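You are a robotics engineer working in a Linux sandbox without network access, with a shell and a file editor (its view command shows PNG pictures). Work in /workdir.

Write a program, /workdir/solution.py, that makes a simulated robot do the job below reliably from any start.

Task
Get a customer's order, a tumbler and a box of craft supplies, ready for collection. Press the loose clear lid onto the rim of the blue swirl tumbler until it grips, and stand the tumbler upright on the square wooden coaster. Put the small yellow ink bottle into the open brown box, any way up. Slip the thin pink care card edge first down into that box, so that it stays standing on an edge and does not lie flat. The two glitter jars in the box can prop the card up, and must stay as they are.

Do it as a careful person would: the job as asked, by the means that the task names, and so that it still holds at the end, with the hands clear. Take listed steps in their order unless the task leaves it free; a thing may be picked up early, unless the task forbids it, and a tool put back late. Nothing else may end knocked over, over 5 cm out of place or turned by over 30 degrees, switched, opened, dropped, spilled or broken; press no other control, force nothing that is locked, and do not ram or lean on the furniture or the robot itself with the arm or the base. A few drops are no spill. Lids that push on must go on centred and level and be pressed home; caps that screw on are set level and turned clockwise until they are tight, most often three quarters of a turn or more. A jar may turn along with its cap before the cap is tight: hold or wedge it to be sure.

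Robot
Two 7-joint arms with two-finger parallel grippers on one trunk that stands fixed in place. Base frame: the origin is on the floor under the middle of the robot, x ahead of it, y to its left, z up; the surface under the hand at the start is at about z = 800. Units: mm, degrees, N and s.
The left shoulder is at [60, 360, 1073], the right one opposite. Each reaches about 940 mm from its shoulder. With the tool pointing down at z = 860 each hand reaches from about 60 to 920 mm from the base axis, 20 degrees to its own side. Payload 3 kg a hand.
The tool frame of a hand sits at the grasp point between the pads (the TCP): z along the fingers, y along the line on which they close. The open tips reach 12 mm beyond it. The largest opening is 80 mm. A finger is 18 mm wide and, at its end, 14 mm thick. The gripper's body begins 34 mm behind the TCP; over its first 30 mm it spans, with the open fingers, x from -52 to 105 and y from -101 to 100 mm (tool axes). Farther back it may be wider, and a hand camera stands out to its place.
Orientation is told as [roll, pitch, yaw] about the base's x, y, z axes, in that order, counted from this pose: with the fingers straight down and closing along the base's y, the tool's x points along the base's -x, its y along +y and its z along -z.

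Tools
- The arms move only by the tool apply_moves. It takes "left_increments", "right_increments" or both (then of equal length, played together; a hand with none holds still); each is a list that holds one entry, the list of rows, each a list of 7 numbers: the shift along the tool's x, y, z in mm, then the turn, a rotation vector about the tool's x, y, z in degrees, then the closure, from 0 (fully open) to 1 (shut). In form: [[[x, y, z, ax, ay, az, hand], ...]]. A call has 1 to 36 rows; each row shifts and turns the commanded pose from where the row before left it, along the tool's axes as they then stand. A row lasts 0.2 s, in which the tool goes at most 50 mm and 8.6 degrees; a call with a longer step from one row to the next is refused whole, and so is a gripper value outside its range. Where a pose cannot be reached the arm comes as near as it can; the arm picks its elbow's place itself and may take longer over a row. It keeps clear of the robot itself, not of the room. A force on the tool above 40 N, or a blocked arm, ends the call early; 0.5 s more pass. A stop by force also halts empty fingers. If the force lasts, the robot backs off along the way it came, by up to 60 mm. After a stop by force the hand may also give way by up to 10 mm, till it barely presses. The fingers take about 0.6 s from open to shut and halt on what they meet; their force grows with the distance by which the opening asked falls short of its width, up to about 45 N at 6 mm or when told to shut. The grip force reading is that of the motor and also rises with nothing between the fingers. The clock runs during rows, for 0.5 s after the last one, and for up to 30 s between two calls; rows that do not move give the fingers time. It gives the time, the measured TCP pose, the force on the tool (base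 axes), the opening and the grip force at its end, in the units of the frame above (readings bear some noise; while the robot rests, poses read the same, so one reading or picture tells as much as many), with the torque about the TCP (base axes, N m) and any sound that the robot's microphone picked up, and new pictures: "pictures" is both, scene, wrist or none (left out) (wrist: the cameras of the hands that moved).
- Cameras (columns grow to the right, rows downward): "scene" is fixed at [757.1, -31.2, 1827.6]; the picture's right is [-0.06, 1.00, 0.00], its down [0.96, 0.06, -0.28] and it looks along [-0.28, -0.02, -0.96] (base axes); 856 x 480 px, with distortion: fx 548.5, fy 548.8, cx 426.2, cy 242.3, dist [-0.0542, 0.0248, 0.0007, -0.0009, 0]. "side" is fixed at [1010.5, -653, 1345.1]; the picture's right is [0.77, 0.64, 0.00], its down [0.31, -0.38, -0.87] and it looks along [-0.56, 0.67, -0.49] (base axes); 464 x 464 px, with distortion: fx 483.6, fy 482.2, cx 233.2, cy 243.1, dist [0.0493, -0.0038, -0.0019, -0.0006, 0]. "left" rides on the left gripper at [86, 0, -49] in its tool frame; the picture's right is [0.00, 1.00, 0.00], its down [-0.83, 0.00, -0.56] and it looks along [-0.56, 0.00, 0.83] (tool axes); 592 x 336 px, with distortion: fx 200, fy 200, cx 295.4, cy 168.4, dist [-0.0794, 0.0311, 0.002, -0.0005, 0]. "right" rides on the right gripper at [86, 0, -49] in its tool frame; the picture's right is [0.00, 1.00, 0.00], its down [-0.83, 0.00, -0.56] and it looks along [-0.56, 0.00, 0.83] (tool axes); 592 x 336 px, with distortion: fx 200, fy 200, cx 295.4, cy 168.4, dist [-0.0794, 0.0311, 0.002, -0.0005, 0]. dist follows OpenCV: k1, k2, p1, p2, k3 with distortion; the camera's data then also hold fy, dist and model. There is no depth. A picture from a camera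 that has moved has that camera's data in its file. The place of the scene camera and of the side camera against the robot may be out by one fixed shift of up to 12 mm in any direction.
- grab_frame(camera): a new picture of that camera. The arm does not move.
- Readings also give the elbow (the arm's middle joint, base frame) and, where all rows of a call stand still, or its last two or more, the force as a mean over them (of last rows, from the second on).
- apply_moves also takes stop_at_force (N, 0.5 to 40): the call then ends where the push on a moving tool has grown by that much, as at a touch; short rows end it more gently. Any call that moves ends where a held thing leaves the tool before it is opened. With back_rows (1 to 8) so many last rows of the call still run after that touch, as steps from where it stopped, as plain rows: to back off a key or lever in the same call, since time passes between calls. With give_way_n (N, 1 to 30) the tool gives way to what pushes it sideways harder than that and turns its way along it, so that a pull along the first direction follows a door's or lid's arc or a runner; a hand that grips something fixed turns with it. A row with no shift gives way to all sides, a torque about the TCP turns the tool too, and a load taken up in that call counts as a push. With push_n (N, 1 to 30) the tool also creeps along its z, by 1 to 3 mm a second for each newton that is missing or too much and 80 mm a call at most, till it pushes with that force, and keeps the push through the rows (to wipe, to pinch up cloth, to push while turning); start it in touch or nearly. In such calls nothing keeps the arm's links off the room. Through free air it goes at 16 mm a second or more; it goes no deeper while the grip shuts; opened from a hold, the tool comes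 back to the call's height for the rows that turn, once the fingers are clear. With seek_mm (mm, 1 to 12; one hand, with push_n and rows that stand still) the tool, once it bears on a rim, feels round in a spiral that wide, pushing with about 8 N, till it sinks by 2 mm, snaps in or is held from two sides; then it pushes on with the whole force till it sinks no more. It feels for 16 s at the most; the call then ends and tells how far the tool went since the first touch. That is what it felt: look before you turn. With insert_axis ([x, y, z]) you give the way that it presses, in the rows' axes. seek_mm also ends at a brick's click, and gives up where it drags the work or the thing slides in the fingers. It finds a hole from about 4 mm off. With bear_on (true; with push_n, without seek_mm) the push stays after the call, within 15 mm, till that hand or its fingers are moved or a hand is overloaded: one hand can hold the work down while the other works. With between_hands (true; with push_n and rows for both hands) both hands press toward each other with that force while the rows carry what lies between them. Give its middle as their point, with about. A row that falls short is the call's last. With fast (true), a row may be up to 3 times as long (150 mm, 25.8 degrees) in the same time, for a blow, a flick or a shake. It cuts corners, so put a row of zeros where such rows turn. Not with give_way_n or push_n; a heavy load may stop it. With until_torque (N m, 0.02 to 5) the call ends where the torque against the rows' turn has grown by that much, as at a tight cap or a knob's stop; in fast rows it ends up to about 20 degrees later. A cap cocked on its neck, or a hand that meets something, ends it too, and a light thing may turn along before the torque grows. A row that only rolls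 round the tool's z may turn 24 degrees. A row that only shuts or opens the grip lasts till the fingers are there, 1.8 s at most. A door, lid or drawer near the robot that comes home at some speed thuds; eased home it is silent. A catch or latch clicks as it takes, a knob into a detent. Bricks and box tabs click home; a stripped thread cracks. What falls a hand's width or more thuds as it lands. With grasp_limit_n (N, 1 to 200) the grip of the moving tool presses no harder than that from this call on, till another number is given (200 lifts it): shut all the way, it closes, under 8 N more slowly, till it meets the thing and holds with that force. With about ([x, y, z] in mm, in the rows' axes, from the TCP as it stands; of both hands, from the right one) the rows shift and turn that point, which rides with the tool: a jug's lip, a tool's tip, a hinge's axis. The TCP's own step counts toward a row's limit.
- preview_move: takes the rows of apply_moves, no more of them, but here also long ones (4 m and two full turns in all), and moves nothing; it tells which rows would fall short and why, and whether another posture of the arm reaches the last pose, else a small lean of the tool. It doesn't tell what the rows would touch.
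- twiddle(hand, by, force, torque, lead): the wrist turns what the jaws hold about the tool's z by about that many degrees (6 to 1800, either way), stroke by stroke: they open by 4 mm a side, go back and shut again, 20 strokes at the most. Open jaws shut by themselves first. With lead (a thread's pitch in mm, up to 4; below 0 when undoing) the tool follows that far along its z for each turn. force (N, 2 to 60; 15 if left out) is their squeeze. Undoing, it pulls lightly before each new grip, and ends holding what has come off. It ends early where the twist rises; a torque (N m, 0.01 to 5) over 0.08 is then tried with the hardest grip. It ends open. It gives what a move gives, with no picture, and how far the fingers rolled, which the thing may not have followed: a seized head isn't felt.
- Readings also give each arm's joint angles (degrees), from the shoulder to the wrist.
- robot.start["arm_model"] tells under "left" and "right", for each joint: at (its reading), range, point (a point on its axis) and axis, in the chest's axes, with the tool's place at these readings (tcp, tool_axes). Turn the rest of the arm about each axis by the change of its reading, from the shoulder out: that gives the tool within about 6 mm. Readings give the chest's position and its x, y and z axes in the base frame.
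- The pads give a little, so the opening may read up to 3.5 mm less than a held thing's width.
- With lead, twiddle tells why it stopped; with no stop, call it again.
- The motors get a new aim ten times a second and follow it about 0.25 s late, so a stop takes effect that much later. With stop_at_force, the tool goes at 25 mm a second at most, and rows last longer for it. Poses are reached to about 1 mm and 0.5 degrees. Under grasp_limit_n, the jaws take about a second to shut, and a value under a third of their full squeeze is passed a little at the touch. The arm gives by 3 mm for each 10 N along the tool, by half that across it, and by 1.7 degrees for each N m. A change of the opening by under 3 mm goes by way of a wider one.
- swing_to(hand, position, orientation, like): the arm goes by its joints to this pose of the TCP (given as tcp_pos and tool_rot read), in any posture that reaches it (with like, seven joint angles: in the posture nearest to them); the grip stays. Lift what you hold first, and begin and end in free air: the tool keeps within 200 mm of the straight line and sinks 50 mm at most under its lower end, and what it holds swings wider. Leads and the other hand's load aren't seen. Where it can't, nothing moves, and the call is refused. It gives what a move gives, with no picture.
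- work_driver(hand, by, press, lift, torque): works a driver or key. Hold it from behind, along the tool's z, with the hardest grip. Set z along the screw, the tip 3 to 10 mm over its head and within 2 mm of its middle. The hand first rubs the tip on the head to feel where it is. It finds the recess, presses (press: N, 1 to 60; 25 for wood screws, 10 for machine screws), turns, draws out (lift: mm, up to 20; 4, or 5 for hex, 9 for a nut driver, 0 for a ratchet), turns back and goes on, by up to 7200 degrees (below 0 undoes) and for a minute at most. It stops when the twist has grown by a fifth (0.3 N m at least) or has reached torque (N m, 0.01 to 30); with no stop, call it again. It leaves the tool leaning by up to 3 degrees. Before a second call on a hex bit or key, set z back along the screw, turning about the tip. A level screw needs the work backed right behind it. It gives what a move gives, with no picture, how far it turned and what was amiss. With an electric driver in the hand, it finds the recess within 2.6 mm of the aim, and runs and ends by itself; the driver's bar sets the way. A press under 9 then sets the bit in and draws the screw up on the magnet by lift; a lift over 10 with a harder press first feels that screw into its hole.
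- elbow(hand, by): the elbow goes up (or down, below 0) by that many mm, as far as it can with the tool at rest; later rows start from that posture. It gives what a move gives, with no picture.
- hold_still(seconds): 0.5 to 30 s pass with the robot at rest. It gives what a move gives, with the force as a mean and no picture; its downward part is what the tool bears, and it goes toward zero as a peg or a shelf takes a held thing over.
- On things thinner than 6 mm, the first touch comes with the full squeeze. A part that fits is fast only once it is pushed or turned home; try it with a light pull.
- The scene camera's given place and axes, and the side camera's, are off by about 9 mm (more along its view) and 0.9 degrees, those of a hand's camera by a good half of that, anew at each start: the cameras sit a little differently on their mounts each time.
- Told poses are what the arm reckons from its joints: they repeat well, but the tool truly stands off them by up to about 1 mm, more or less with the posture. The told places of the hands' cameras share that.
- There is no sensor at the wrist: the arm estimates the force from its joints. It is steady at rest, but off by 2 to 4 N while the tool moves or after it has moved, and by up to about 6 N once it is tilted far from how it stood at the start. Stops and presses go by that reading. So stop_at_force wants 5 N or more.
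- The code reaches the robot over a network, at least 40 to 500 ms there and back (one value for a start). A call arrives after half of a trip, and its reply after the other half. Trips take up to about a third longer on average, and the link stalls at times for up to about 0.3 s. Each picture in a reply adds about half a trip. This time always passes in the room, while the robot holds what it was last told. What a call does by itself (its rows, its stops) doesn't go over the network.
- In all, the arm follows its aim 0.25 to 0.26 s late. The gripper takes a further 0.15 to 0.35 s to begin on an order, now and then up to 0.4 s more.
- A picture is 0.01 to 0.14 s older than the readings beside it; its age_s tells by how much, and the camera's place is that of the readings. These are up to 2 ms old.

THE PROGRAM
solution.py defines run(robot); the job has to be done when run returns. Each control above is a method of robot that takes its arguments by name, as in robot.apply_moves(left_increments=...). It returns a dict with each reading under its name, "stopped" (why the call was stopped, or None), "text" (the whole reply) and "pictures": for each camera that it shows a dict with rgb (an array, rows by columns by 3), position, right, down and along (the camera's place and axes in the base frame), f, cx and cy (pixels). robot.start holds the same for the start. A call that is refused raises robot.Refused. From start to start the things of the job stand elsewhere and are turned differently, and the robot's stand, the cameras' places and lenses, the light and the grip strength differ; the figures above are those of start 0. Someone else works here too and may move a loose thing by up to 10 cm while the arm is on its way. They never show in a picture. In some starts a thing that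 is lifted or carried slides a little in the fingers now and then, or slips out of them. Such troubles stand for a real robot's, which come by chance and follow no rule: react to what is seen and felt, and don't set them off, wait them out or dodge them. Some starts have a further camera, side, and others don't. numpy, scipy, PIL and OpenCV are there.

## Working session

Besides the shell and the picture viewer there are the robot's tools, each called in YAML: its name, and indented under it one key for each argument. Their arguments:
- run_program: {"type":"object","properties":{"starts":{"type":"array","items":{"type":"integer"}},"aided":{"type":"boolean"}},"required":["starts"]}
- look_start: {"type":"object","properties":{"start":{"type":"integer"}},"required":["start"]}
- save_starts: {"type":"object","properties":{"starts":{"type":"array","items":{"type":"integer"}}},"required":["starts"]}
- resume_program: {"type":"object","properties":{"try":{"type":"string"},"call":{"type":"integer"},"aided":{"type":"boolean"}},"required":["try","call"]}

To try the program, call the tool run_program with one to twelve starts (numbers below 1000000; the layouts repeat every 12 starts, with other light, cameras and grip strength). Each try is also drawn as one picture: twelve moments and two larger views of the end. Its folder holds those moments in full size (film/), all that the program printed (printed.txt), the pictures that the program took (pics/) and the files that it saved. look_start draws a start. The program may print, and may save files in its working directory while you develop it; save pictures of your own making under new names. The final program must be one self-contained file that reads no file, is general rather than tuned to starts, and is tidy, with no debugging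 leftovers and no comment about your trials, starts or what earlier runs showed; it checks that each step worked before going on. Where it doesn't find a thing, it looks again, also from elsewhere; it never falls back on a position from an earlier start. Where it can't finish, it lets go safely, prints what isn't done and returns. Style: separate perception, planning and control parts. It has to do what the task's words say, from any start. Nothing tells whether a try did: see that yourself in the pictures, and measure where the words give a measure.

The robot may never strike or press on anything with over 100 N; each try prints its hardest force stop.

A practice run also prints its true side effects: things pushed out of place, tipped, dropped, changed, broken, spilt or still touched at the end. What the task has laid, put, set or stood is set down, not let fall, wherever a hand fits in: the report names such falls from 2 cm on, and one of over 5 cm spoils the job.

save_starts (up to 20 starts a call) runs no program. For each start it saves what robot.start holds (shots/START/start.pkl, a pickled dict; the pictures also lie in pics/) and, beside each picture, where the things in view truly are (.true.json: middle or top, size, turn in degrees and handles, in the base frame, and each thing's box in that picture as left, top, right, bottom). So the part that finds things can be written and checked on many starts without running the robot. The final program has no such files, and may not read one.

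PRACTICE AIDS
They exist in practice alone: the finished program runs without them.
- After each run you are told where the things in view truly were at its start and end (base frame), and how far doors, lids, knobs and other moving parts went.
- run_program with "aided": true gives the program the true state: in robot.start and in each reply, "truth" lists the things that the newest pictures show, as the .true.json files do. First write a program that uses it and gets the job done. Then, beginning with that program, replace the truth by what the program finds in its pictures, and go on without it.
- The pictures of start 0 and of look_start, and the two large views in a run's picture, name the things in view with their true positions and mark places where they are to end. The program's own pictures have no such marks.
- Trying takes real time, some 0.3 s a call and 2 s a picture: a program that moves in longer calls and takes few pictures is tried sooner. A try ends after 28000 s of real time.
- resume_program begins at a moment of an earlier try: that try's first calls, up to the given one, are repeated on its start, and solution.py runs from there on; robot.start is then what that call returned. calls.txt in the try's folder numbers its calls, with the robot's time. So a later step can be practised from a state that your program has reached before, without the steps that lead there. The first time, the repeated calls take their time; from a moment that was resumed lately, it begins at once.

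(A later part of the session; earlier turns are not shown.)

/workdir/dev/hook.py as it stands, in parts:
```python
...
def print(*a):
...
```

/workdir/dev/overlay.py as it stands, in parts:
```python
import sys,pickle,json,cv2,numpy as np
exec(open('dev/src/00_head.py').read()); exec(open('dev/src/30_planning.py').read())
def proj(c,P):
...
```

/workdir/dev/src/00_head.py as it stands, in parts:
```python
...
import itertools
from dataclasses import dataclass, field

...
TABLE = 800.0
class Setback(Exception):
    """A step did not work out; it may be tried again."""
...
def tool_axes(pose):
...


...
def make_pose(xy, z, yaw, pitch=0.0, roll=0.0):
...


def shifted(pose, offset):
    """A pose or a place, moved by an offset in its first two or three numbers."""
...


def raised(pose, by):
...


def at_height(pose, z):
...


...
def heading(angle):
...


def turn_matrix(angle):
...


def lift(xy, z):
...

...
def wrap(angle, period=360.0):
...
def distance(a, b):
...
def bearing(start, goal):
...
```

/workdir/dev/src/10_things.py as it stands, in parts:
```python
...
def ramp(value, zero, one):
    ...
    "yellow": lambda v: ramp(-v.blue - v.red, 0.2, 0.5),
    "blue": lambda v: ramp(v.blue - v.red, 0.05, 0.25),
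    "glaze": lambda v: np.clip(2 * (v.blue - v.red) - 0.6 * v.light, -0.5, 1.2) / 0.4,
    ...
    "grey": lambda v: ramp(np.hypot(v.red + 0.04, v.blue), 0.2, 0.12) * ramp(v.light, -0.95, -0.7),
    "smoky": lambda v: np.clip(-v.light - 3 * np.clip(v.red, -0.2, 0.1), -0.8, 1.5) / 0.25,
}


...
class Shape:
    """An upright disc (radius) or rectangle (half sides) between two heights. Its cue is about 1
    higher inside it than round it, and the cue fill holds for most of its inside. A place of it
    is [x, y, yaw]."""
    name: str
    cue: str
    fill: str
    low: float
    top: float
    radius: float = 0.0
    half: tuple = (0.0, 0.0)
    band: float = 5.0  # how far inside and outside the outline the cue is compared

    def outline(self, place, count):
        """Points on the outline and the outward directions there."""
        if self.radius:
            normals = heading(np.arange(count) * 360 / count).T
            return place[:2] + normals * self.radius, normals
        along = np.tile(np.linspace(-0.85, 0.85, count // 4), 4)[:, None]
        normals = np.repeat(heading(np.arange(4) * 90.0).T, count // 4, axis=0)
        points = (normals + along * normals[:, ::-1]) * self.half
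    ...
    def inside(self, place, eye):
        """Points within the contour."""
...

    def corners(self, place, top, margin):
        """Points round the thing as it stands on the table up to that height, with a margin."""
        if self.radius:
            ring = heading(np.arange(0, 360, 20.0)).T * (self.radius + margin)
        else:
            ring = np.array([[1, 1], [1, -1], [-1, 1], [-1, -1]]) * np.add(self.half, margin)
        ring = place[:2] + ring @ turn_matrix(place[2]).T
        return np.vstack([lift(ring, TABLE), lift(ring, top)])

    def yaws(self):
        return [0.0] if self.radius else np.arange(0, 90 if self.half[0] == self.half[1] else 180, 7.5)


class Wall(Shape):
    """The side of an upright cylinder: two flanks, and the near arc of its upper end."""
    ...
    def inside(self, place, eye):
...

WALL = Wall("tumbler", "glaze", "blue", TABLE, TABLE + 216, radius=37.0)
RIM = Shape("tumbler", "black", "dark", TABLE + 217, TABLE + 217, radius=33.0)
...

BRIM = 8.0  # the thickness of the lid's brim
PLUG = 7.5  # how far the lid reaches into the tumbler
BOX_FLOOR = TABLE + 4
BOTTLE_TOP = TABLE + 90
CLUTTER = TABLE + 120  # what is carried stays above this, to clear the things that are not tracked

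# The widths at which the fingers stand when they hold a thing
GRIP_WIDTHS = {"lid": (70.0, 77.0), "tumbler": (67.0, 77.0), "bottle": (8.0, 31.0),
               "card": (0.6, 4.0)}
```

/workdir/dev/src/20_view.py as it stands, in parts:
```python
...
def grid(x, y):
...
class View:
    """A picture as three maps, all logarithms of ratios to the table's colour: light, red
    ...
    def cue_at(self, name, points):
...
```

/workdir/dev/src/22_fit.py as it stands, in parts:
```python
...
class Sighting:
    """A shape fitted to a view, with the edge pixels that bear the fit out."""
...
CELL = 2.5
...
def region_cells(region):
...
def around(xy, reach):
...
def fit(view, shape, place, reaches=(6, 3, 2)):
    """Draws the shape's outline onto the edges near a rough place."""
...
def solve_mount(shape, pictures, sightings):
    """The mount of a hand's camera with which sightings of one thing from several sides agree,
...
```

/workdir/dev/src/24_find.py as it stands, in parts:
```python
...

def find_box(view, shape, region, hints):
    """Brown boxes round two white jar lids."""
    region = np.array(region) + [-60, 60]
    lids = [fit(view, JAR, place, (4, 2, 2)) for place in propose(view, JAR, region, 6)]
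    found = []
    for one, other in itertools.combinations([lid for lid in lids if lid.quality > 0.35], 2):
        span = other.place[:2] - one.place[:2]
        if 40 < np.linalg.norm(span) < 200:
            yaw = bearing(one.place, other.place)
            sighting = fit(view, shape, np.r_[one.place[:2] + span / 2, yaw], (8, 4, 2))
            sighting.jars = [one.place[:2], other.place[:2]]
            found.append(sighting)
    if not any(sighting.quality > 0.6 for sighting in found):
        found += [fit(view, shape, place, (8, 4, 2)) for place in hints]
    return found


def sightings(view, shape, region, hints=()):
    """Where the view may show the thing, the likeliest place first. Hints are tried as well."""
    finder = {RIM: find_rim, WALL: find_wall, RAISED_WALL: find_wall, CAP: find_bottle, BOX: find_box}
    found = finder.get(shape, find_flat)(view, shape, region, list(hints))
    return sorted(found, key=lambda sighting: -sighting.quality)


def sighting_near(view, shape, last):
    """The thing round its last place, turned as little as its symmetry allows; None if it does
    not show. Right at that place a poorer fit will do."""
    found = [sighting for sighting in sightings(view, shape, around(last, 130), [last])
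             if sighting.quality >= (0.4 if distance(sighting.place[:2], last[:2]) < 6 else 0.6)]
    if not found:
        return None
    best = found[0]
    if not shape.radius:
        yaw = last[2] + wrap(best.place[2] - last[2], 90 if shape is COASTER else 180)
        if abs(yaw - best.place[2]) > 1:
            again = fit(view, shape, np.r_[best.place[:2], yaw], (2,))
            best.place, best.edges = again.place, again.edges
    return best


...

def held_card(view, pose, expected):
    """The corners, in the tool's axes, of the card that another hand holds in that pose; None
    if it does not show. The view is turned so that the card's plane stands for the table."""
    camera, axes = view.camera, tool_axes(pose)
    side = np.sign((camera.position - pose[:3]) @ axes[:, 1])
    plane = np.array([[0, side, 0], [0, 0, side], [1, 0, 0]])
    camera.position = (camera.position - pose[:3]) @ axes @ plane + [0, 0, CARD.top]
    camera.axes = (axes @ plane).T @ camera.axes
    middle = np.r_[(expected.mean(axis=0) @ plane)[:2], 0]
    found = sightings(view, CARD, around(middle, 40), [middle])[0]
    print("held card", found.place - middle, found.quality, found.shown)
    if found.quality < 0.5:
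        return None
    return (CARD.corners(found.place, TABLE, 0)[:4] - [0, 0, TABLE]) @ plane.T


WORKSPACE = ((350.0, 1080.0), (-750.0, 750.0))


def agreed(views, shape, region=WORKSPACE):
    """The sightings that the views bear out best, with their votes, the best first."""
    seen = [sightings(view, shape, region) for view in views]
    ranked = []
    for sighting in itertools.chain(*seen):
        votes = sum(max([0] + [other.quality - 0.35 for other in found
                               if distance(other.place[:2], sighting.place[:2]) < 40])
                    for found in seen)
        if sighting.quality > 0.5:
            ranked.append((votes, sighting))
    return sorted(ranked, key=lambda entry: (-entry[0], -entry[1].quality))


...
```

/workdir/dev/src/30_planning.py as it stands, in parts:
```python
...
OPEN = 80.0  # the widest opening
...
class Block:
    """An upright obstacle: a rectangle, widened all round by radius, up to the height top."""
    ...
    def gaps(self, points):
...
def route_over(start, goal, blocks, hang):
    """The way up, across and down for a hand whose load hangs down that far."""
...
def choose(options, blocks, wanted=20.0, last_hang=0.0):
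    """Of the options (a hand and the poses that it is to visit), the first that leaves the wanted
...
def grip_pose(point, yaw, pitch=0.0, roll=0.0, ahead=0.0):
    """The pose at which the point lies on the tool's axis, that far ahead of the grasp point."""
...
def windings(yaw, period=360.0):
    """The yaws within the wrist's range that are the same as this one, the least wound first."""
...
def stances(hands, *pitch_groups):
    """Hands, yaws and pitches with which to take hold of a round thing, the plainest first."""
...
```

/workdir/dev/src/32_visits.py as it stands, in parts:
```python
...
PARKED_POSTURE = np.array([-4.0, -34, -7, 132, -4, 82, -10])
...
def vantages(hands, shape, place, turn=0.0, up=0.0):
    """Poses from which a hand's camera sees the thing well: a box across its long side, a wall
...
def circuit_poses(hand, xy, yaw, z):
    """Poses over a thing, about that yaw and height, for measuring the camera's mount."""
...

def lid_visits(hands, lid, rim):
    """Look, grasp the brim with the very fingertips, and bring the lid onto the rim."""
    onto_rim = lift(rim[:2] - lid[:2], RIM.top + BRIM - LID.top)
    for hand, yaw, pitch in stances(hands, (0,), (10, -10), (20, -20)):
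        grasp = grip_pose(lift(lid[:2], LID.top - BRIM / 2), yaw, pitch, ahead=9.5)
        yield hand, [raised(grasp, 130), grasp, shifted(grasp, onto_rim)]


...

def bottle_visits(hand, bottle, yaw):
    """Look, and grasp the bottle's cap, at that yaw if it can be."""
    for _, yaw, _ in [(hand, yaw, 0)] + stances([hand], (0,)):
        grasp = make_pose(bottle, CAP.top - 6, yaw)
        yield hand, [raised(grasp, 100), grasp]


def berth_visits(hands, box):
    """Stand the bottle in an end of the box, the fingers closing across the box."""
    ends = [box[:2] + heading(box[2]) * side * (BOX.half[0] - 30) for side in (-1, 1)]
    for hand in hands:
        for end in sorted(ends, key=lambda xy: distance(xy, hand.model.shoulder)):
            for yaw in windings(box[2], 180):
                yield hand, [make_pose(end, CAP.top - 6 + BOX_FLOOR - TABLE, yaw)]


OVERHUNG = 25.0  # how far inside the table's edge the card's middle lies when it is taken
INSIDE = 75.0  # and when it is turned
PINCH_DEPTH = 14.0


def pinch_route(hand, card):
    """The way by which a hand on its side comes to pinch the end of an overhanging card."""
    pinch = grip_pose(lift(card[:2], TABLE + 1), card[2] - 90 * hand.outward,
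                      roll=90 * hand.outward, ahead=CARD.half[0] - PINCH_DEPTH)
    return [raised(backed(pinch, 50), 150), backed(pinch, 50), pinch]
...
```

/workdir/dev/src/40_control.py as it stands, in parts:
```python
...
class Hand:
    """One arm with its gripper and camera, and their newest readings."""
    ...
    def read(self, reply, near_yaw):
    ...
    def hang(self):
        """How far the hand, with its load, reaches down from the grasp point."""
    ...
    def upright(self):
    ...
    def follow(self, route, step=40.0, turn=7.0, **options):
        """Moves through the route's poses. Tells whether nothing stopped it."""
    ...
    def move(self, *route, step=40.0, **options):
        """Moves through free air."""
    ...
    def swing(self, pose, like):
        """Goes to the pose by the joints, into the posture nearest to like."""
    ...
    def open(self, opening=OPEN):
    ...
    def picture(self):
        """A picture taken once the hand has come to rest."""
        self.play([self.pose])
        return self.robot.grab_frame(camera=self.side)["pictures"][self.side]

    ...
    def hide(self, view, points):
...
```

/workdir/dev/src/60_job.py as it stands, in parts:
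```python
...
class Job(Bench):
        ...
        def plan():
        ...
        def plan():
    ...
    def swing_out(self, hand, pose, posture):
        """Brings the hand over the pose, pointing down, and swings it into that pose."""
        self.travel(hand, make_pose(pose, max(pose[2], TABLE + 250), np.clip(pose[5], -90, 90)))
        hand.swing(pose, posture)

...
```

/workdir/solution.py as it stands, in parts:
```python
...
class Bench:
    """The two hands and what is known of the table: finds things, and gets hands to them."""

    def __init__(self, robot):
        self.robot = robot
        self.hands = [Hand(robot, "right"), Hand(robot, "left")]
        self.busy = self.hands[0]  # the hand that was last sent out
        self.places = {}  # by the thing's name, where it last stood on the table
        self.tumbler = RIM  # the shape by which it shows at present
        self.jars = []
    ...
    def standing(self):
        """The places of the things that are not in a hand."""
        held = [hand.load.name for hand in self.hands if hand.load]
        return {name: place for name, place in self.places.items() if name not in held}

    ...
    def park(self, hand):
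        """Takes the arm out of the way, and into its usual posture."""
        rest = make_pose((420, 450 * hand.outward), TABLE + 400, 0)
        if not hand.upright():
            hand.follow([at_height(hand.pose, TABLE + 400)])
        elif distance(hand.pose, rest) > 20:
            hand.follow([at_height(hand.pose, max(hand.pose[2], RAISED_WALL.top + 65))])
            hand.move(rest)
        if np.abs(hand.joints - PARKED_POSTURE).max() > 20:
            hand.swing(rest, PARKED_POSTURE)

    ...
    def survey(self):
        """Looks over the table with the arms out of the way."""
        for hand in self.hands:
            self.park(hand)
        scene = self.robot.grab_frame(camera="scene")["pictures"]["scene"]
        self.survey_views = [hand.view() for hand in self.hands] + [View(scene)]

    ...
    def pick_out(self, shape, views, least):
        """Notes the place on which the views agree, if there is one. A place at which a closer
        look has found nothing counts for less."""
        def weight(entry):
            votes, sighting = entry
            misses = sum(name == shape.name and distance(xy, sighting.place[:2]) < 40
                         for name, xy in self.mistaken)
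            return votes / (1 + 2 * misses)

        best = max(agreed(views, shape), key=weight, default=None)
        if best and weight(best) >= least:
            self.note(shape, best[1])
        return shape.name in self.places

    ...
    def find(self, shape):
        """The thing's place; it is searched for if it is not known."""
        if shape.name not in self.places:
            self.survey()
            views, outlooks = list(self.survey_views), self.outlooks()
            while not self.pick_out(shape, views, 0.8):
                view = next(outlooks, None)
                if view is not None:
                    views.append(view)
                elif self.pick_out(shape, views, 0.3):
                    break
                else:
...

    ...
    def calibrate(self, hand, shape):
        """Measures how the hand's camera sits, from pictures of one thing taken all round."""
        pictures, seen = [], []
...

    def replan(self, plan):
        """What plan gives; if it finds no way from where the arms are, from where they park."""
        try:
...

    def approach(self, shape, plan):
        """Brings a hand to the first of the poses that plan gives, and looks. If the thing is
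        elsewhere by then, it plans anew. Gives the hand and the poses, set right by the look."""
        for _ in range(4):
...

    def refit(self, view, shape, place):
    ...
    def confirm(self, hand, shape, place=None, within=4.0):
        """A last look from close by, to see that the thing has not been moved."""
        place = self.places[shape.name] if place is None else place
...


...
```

```bash
cd /workdir/dev; rm -rf src_025; cp -r src src_025
python - <<'E'
import re
def sub(f,a,b,n=1):
    s=open('src/'+f).read(); assert s.count(a)>=1,(f,a); 
    if n==1: assert s.count(a)==1,(f,a,s.count(a))
    open('src/'+f,'w').write(s.replace(a,b))
# things
sub('00_head.py','from dataclasses import dataclass, field','from dataclasses import dataclass, field, replace')
sub('10_things.py','''    "blue": lambda''','''    "ink": lambda v: ramp(-v.blue, 0.25, 0.35) * ramp(-v.blue - 2 * v.red, 0.03, 0.2),
    "blue": lambda''')
sub('10_things.py','''    "smoky": lambda v: np.clip(-v.light - 3 * np.clip(v.red, -0.2, 0.1), -0.8, 1.5) / 0.25,
''','''    "smoky": lambda v: np.clip(-v.light - 3 * np.clip(v.red, -0.2, 0.1), -0.8, 1.5) / 0.25,
    "veil": lambda v: np.clip(-v.light - 3 * np.clip(v.red, -0.2, 0.3), -1.5, 1.5) / 0.25,
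''')
sub('10_things.py','''    """An upright disc (radius) or rectangle (half sides) between two heights. Its cue is about 1
    higher inside it than round it, and the cue fill holds for most of its inside. A place of it
    is [x, y, yaw]."""''','''    """The part by which a thing shows: an upright disc (radius) or rectangle (half sides) between
    the heights low and top. Its cue is about 1 higher inside it than round it, and the cue fill
    holds for most of its inside. A place of it is [x, y, yaw]."""''')
sub('10_things.py','''    band: float = 5.0  # how far inside and outside the outline the cue is compared
''','''    symmetry: float = 180.0  # the least turn after which a rectangle looks the same
    band: float = 5.0  # how far inside and outside the outline the cue is compared
    above: float = 0.0  # how far the whole thing stands out above this part
    beside: float = 0.0  # and beside it

    @property
    def crown(self):
        return self.top + self.above
''')
sub('10_things.py','''    def corners(self, place, top, margin):
        """Points round the thing as it stands on the table up to that height, with a margin."""
        if self.radius:
            ring = heading(np.arange(0, 360, 20.0)).T * (self.radius + margin)
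        else:
            ring = np.array([[1, 1], [1, -1], [-1, 1], [-1, -1]]) * np.add(self.half, margin)
        ring = place[:2] + ring @ turn_matrix(place[2]).T
        return np.vstack([lift(ring, TABLE), lift(ring, top)])

    def yaws(self):
        return [0.0] if self.radius else np.arange(0, 90 if self.half[0] == self.half[1] else 180, 7.5)
''','''    def corners(self, place, margin=0.0):
        """Points round the whole thing as it stands on the table, with a margin."""
        margin += self.beside
        if self.radius:
            ring = heading(np.arange(0, 360, 20.0)).T * (self.radius + margin)
        else:
            ring = np.array([[1, 1], [1, -1], [-1, 1], [-1, -1]]) * np.add(self.half, margin)
        ring = place[:2] + ring @ turn_matrix(place[2]).T
        return np.vstack([lift(ring, TABLE), lift(ring, self.crown)])

    def higher(self, by, **changes):
        return replace(self, low=self.low + by, top=self.top + by, **changes)

    def yaws(self):
        return [0.0] if self.radius else np.arange(0, self.symmetry, 7.5)
''')
s=open('src/10_things.py').read()
i=s.index('WALL = Wall(')
s=s[:i]+'''BRIM = 8.0  # the thickness of the lid's brim
PLUG = 7.5  # how far the lid reaches into the tumbler
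BOX_FLOOR = TABLE + 4
CLUTTER = TABLE + 120  # what is carried stays above this, to clear the things that are not tracked

RIM = Shape("tumbler", "black", "dark", TABLE + 217, TABLE + 217, radius=33.0, above=BRIM,
            beside=4.0)
WALL = Wall("tumbler", "glaze", "blue", TABLE, TABLE + 216, radius=37.0, above=BRIM)
LID = Shape("lid", "smoky", "grey", TABLE + 8, TABLE + 15, radius=37.0, band=3.5)
COASTER = Shape("coaster", "wood", "wood", TABLE + 12, TABLE + 12, half=(50.0, 50.0),
                symmetry=90.0)
CARD = Shape("card", "pink", "pink", TABLE + 1, TABLE + 2, half=(63.5, 38.0))
BOX = Shape("box", "brown", "brown", TABLE, TABLE + 88, half=(125.0, 50.0), above=5.0)
JAR = Shape("jar", "white", "white", TABLE + 83, TABLE + 93, radius=19.0, band=4.0)
CAP = Shape("bottle", "dark", "dark", TABLE + 56, TABLE + 70, radius=10.7, above=20.0, beside=4.3)

RAISED_WALL = WALL.higher(COASTER.top - TABLE)
RAISED_LID = LID.higher(7.0, cue="veil")  # lying or leaning on the coaster
FALLEN = Shape("bottle", "cap", "yellow", TABLE + 13, TABLE + 13, half=(45.0, 14.5),
               symmetry=360.0, above=16.0)  # its yaw is the heading of its cap

# How a thing may show once it has left a hand unbidden
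GUISES = {"tumbler": (WALL, RAISED_WALL), "lid": (LID, RAISED_LID), "bottle": (CAP, FALLEN),
          "card": (CARD,)}

# The widths at which the fingers stand when they hold a thing
GRIP_WIDTHS = {"lid": (70.0, 77.0), "tumbler": (67.0, 77.0), "bottle": (8.0, 31.0),
               "card": (0.6, 4.0)}
'''
open('src/10_things.py','w').write(s)

# finders
sub('24_find.py','''def find_box(view''','''def find_fallen(view, shape, region, hints):
    """Small, long black blots (cap and nozzle) with yellow in line with them."""
    cells = region_cells(np.array(region) + [-50, 50])
    black = np.nan_to_num(view.cue_at(shape.cue, lift(cells, shape.top)))
    count, labels, stats, _ = cv2.connectedComponentsWithStats((black > 0.5).astype(np.uint8))
    found = []
    for label in np.flatnonzero(np.abs(stats[:, cv2.CC_STAT_AREA] * CELL ** 2 - 750) < 550):
        blot = cells[labels == label]
        middle, yaws = blot.mean(axis=0), np.arange(0, 360, 3.0)
        axes = heading(yaws).T
        body = np.array([grid(np.arange(-70, -34, 3), np.arange(-12, 13, 3)) @ turn_matrix(yaw).T
                         for yaw in yaws])
        ink = np.nan_to_num(view.cue_at(shape.fill, lift(middle + body, shape.top))).mean((1, 2))
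        along = (blot - middle) @ axes.T
        score = ramp(ink, 0.02, 0.15) * ramp(along.std(axis=0) / along.std(axis=0).min(), 1.0, 1.5)
        if score.max() > 0:
            axis = ((score * ink) ** 2) @ axes
            axis = axis / np.linalg.norm(axis)
            tip = middle + axis * ((blot - middle) @ axis).max()
            place = np.r_[tip - axis * (shape.half[0] - 1), bearing((0, 0), axis)]
            found.append(Sighting(place, score.max(), 1.0, 1.0))
    return found


def find_box(view''')
sub('24_find.py','''    finder = {RIM: find_rim, WALL: find_wall, RAISED_WALL: find_wall, CAP: find_bottle, BOX: find_box}
''','''    finder = {RIM: find_rim, WALL: find_wall, RAISED_WALL: find_wall, CAP: find_bottle,
              FALLEN: find_fallen, BOX: find_box}
''')
sub('24_find.py','''    if not shape.radius:
        yaw = last[2] + wrap(best.place[2] - last[2], 90 if shape is COASTER else 180)
        if abs(yaw - best.place[2]) > 1:
            again = fit(view, shape, np.r_[best.place[:2], yaw], (2,))
            best.place, best.edges = again.place, again.edges
    return best
''','''    place = np.r_[best.place[:2], last[2] + wrap(best.place[2] - last[2], shape.symmetry)]
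    if abs(wrap(place[2] - best.place[2])) > 1:
        again = fit(view, shape, place, (2,))
        place, best.edges = again.place, again.edges
    best.place = place
    return best


def patch_in_box(view, box, cue):
    """The middle of what shows of that cue through the box's opening; None if nothing does."""
    cells = box[:2] + grid(*(np.arange(5 - half, half - 4) for half in BOX.half)) @ turn_matrix(
        box[2]).T
    patch = cv2.blur(np.nan_to_num(view.cue_at(cue, lift(cells, BOX.top))), (9, 9))
    return cells[patch > 0.8 * patch.max()].mean(axis=0) if patch.max() > 0.3 else None


def card_stands(view, box):
    """Whether the card shows in the box, and not lying across the top of it."""
    across = sightings(view, CARD.higher(JAR.top - TABLE), around(box, BOX.half[0]))
    return (patch_in_box(view, box, "pink") is not None
            and not any(sighting.quality > 0.75 for sighting in across))
''')
s=open('src/24_find.py').read()
i=s.index('def held_card'); j=s.index('WORKSPACE =')
s=s[:i]+'''def held_card(view, pose, expected):
    """The corners, in the tool's axes, of the card that another hand holds in that pose: the
    expected ones, unless it is seen to have slid or turned. The view is turned so that the card's
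    plane stands for the table."""
    camera, axes = view.camera, tool_axes(pose)
    side = np.sign((camera.position - pose[:3]) @ axes[:, 1])
    plane = np.array([[0, side, 0], [0, 0, side], [1, 0, 0]])
    camera.position = (camera.position - pose[:3]) @ axes @ plane + [0, 0, CARD.top]
    camera.axes = (axes @ plane).T @ camera.axes
    middle = np.r_[(expected.mean(axis=0) @ plane)[:2], 0]
    found = sightings(view, CARD, around(middle, 40), [middle])[0]
    slid, _, turned = found.place - middle
    print("held card", found.place - middle, found.quality, found.shown)
    if found.quality < 0.5 or (abs(slid) < 5 and abs(wrap(turned, 180)) < 6):
        return expected
    return (CARD.corners(found.place)[:4] - [0, 0, TABLE]) @ plane.T


'''+s[j:]
open('src/24_find.py','w').write(s)
sub('24_find.py','def agreed(views, shape, region=WORKSPACE):','def agreed(views, shape, region):')

# visits
sub('32_visits.py','''def lid_visits(hands, lid, rim):
    """Look, grasp the brim with the very fingertips, and bring the lid onto the rim."""
    onto_rim = lift(rim[:2] - lid[:2], RIM.top + BRIM - LID.top)
    for hand, yaw, pitch in stances(hands, (0,), (10, -10), (20, -20)):
        grasp = grip_pose(lift(lid[:2], LID.top - BRIM / 2), yaw, pitch, ahead=9.5)
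        yield hand, [raised(grasp, 130), grasp, shifted(grasp, onto_rim)]
''','''def lid_visits(hands, top, goal):
    """Look, grasp the brim with the very fingertips, and bring the lid's top to the goal."""
    for hand, yaw, pitch in stances(hands, (0,), (10, -10), (20, -20)):
        grasp = grip_pose(raised(top, -BRIM / 2), yaw, pitch, ahead=9.5)
        yield hand, [raised(grasp, 130), grasp, shifted(grasp, goal - top)]
''')
sub('32_visits.py','''def bottle_visits(hand, bottle, yaw):
    """Look, and grasp the bottle's cap, at that yaw if it can be."""
    for _, yaw, _ in [(hand, yaw, 0)] + stances([hand], (0,)):
        grasp = make_pose(bottle, CAP.top - 6, yaw)
        yield hand, [raised(grasp, 100), grasp]
''','''def bottle_visits(hand, bottle, yaw):
    """Look, and grasp the bottle's cap, at that yaw if it can be."""
    for _, yaw, _ in [(hand, yaw, 0)] + stances([hand], (0,)):
        grasp = make_pose(bottle, CAP.top - 6, yaw)
        yield hand, [raised(grasp, 100), grasp]


def laying_visits(hands, bottle, spots):
    """Look, grasp the fallen bottle across its body, and lay it down with its cap on a free spot,
    toward the robot."""
    for spot, hand, yaw in itertools.product(spots, hands, windings(bottle[2], 180)):
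        grasp = make_pose(bottle[:2] - 18 * heading(bottle[2]), TABLE + 16, yaw)
        for last in windings(yaw + 180 - bottle[2]):
            yield hand, [raised(grasp, 140), grasp, make_pose(spot + [40, 0], grasp[2], last)]


def righting_visits(hands, bottle):
    """Look, grasp the fallen bottle's cap with the tool leaning over the nozzle, and stand the
    bottle up by leaning the tool the other way."""
    cap = bottle[:2] + 21 * heading(bottle[2])
    for hand, yaw, last in itertools.product(hands, windings(bottle[2]), (0, 30, -30)):
        yield hand, [make_pose(cap, TABLE + 160, yaw),
                     grip_pose(lift(cap, TABLE + 14), yaw, 40, ahead=5),
                     grip_pose(lift(cap, CAP.top - 3), last, -45, ahead=5)]
''')
E
cat > src/50_bench.py <<'E'


class Bench:
    """The two hands and what is known of the table: finds things, and gets hands to them."""

    def __init__(self, robot):
        self.robot = robot
        self.hands = [Hand(robot, "right"), Hand(robot, "left")]
        self.busy = self.hands[0]  # the hand that was last sent out
        # By each thing's name: the shape by which it shows at present, where it last stood on
        # the table, and where it was when it slipped out of a hand
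        self.shapes = {shape.name: shape for shape in (RIM, LID, COASTER, BOX, CAP, CARD)}
        self.places, self.dropped = {}, {}
        self.jars = []
        self.mistaken = []  # shapes, and spots at which a closer look did not find them
        self.survey_views = []

    def standing(self):
        """The places of the things that are not in a hand."""
        held = [hand.load.name for hand in self.hands if hand.load]
        return {name: place for name, place in self.places.items() if name not in held}

    def block(self, name):
        shape, place = self.shapes[name], self.places[name]
        return Block(place[:2], shape.crown, shape.half, shape.radius + shape.beside, place[2])

    def blocks(self, *but):
        """The things on the table as obstacles, but for the flat card and those named."""
        return [self.block(name) for name in self.standing() if name not in ("card", *but)]

    def nearest_hands(self, place):
        return sorted(self.hands, key=lambda hand: distance(hand.model.shoulder, place[:2]))

    # Getting about

    def other(self, hand):
        return self.hands[hand is self.hands[0]]

    def park(self, hand):
        """Takes the arm out of the way, and into its usual posture."""
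        rest = make_pose((420, 450 * hand.outward), TABLE + 400, 0)
        if not hand.upright():
            hand.follow([at_height(hand.pose, TABLE + 400)])
        elif distance(hand.pose, rest) > 20:
            hand.follow([at_height(hand.pose, max(hand.pose[2], RAISED_WALL.top + 65))])
            hand.move(rest)
        if np.abs(hand.joints - PARKED_POSTURE).max() > 20:
            hand.swing(rest, PARKED_POSTURE)

    def travel(self, hand, pose):
        self.park(self.other(hand))
        self.busy = hand
        if not hand.load:
            hand.opening = OPEN
        hand.move(*route_over(hand.pose, pose, self.blocks(), hand.hang()))

    def swing_out(self, hand, pose, posture):
        """Brings the hand over the pose, pointing down, and swings it into that pose."""
        self.travel(hand, make_pose(pose, max(pose[2], TABLE + 250), np.clip(pose[5], -90, 90)))
        hand.swing(pose, posture)

    def look_from(self, options):
        """Takes a hand to the first of the poses that is to be had, and gives its view."""
        hand, (pose,) = choose(options, self.blocks())
        self.travel(hand, pose)
        return hand.view()

    # Finding things

    def survey(self):
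        """Looks over the table with the arms out of the way."""
        for hand in self.hands:
            self.park(hand)
        scene = self.robot.grab_frame(camera="scene")["pictures"]["scene"]
        self.survey_views = [hand.view() for hand in self.hands] + [View(scene)]

    def outlooks(self, name):
        """Further views of the table, one by one; first of where the thing has dropped."""
        spots = [((430, 150), 0), ((430, -200), 0), ((600, 380), -60), ((600, -420), 60),
                 ((660, 100), -140), ((660, -220), 140)]
        if name in self.dropped:
            x, y = np.clip(self.dropped[name], (450, -450), (700, 450))
            spots = [((x, y + aside), 0) for aside in (60, -60)] + spots
        for xy, yaw in spots:
            hand = self.nearest_hands(xy)[0]
            self.travel(hand, make_pose(xy, TABLE + 300, yaw))
            yield hand.view()

    def likelihood(self, shape, place):
        """A place counts for less where a closer look has found nothing, and for nothing if the
        shape's height does not go with its being on the coaster or off it."""
        if shape in (WALL, RAISED_WALL, LID, RAISED_LID) and "coaster" in self.places:
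            gap = self.block("coaster").gaps(lift(place[None, :2], TABLE - 99))[0]
            on_coaster = gap < (35 if shape.name == "lid" else 10)
            if on_coaster != (shape in (RAISED_WALL, RAISED_LID)):
                return 0.0
        return 1 / (1 + 2 * sum(other is shape and distance(xy, place[:2]) < 40
                                for other, xy in self.mistaken))

    def pick_out(self, name, views, least):
        """Notes the place on which the views agree, if there is one."""
        shapes, region = [self.shapes[name]], WORKSPACE
        if name in self.dropped:
            shapes, region = GUISES[name], around(self.dropped[name], 300)
        entries = [(votes * self.likelihood(shape, sighting.place), shape, sighting)
                   for shape in shapes for votes, sighting in agreed(views, shape, region)]
        votes, shape, sighting = max(entries, key=lambda entry: entry[0], default=(0, None, None))
        if votes >= least:
            self.note(shape, sighting)
        return votes >= least

    def note(self, shape, sighting):
        self.shapes[shape.name], self.places[shape.name] = shape, sighting.place
        if sighting.jars:
            self.jars = sighting.jars

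    def find(self, name):
        """The thing's place; it is searched for if it is not known."""
        if name not in self.places:
            self.survey()
            views, outlooks = list(self.survey_views), self.outlooks(name)
            while not self.pick_out(name, views, 0.8):
                view = next(outlooks, None)
                if view is not None:
                    views.append(view)
                elif self.pick_out(name, views, 0.3):
                    break
                else:
                    raise Setback(f"the {name} is nowhere to be seen")
        return self.places[name]

    def sight(self, view, name):
        """Notes the thing's place from a close view. Gives the sighting; None if the thing does
        not show round its last place."""
        tumbler = self.standing().get("tumbler")
        if name != "tumbler" and tumbler is not None:
            view.hide(RAISED_WALL.corners(tumbler, 2))
        sighting = sighting_near(view, self.shapes[name], self.places[name])
        if sighting:
            self.note(self.shapes[name], sighting)
        return sighting

    def forget(self, name):
        self.mistaken.append((self.shapes[name], self.places.pop(name)[:2]))
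        raise Setback(f"the {name} is not where it was thought to be")

    def close_views(self, name):
        """Views of the thing from three sides, one by one."""
        place = self.find(name)
        for turn, up in ((0, 0), (45, 100), (-45, 100)):
            yield self.look_from(vantages(self.nearest_hands(place), self.shapes[name], place,
                                          turn, up))

    def inspect(self, name):
        """Measures the thing's place with an empty hand. Gives the view in which it showed."""
        for view in self.close_views(name):
            if self.sight(view, name):
                return view
        return self.forget(name)

    def calibrate(self, hand, name):
        """Measures how the hand's camera sits, from pictures of one thing taken all round."""
        shape, pictures, seen = self.shapes[name], [], []
        low = max(shape.top + 43, TABLE + 160)
        for yaw, z in ((0, low + 100), (-45, low), (60, low), (165, low)):
            options = circuit_poses(hand, self.find(name)[:2], -hand.outward * yaw, z)
            self.travel(hand, choose(options, self.blocks())[1][0])
            pictures.append(hand.picture())
            seen.append(self.sight(hand.view(pictures[-1]), name) or self.forget(name))
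        mount, place, miss = solve_mount(shape, pictures, seen)
        if miss < 1.5:
            seen = [fit(View(picture, mount), shape, place, (3, 2)) for picture in pictures]
            mount, place, miss = solve_mount(shape, pictures, seen)
        if not miss < 1.0:
            raise Setback(f"the pictures of the {name} do not agree")
        hand.mount, self.places[name] = mount, place

    def replan(self, plan):
        """What plan gives; if it finds no way from where the arms are, from where they park."""
        try:
            return plan()
        except Setback:
            if any(hand.load or not hand.upright() for hand in self.hands):
                raise
        for hand in self.hands:
            self.park(hand)
        return plan()

    def approach(self, name, plan):
        """Brings a hand to the first of the poses that plan gives, and looks. If the thing is
        elsewhere by then, it plans anew. Gives the hand and the poses, set right by the look."""
        for _ in range(4):
            hand, stops = self.replan(plan)
            self.travel(hand, stops[0])
            last = self.places[name]
            if not self.sight(hand.view(), name):
                raise Setback(f"the {name} does not show where it stood")
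            change = self.places[name] - last
            if np.hypot(*change[:2]) < 8 and abs(change[2]) < (6 if name == "bottle" else 3):
                return hand, [stops[0], shifted(stops[1], change[:2]), *stops[2:]]
        raise Setback(f"the {name} does not keep still")

    def confirm(self, hand, name, within=4.0):
        """A last look from close by, to see that the thing has not been moved."""
        place = self.places[name]
        sighting = refit(hand.view(), self.shapes[name], place)
        if sighting.shown > 0.15 and (sighting.borne_out < 0.3
                                      or distance(sighting.place[:2], place[:2]) > within):
            raise Setback(f"the {name} has been moved")
E
python - <<'E'
s=open('src/24_find.py').read()
s=s.replace('''def patch_in_box(''','''def refit(view, shape, place):
    """How far a view bears out a place that is already well known."""
    return fit(view, shape, place, (4, 3, 2))


def patch_in_box(''')
open('src/24_find.py','w').write(s)
E
```

```text
(no output)
```

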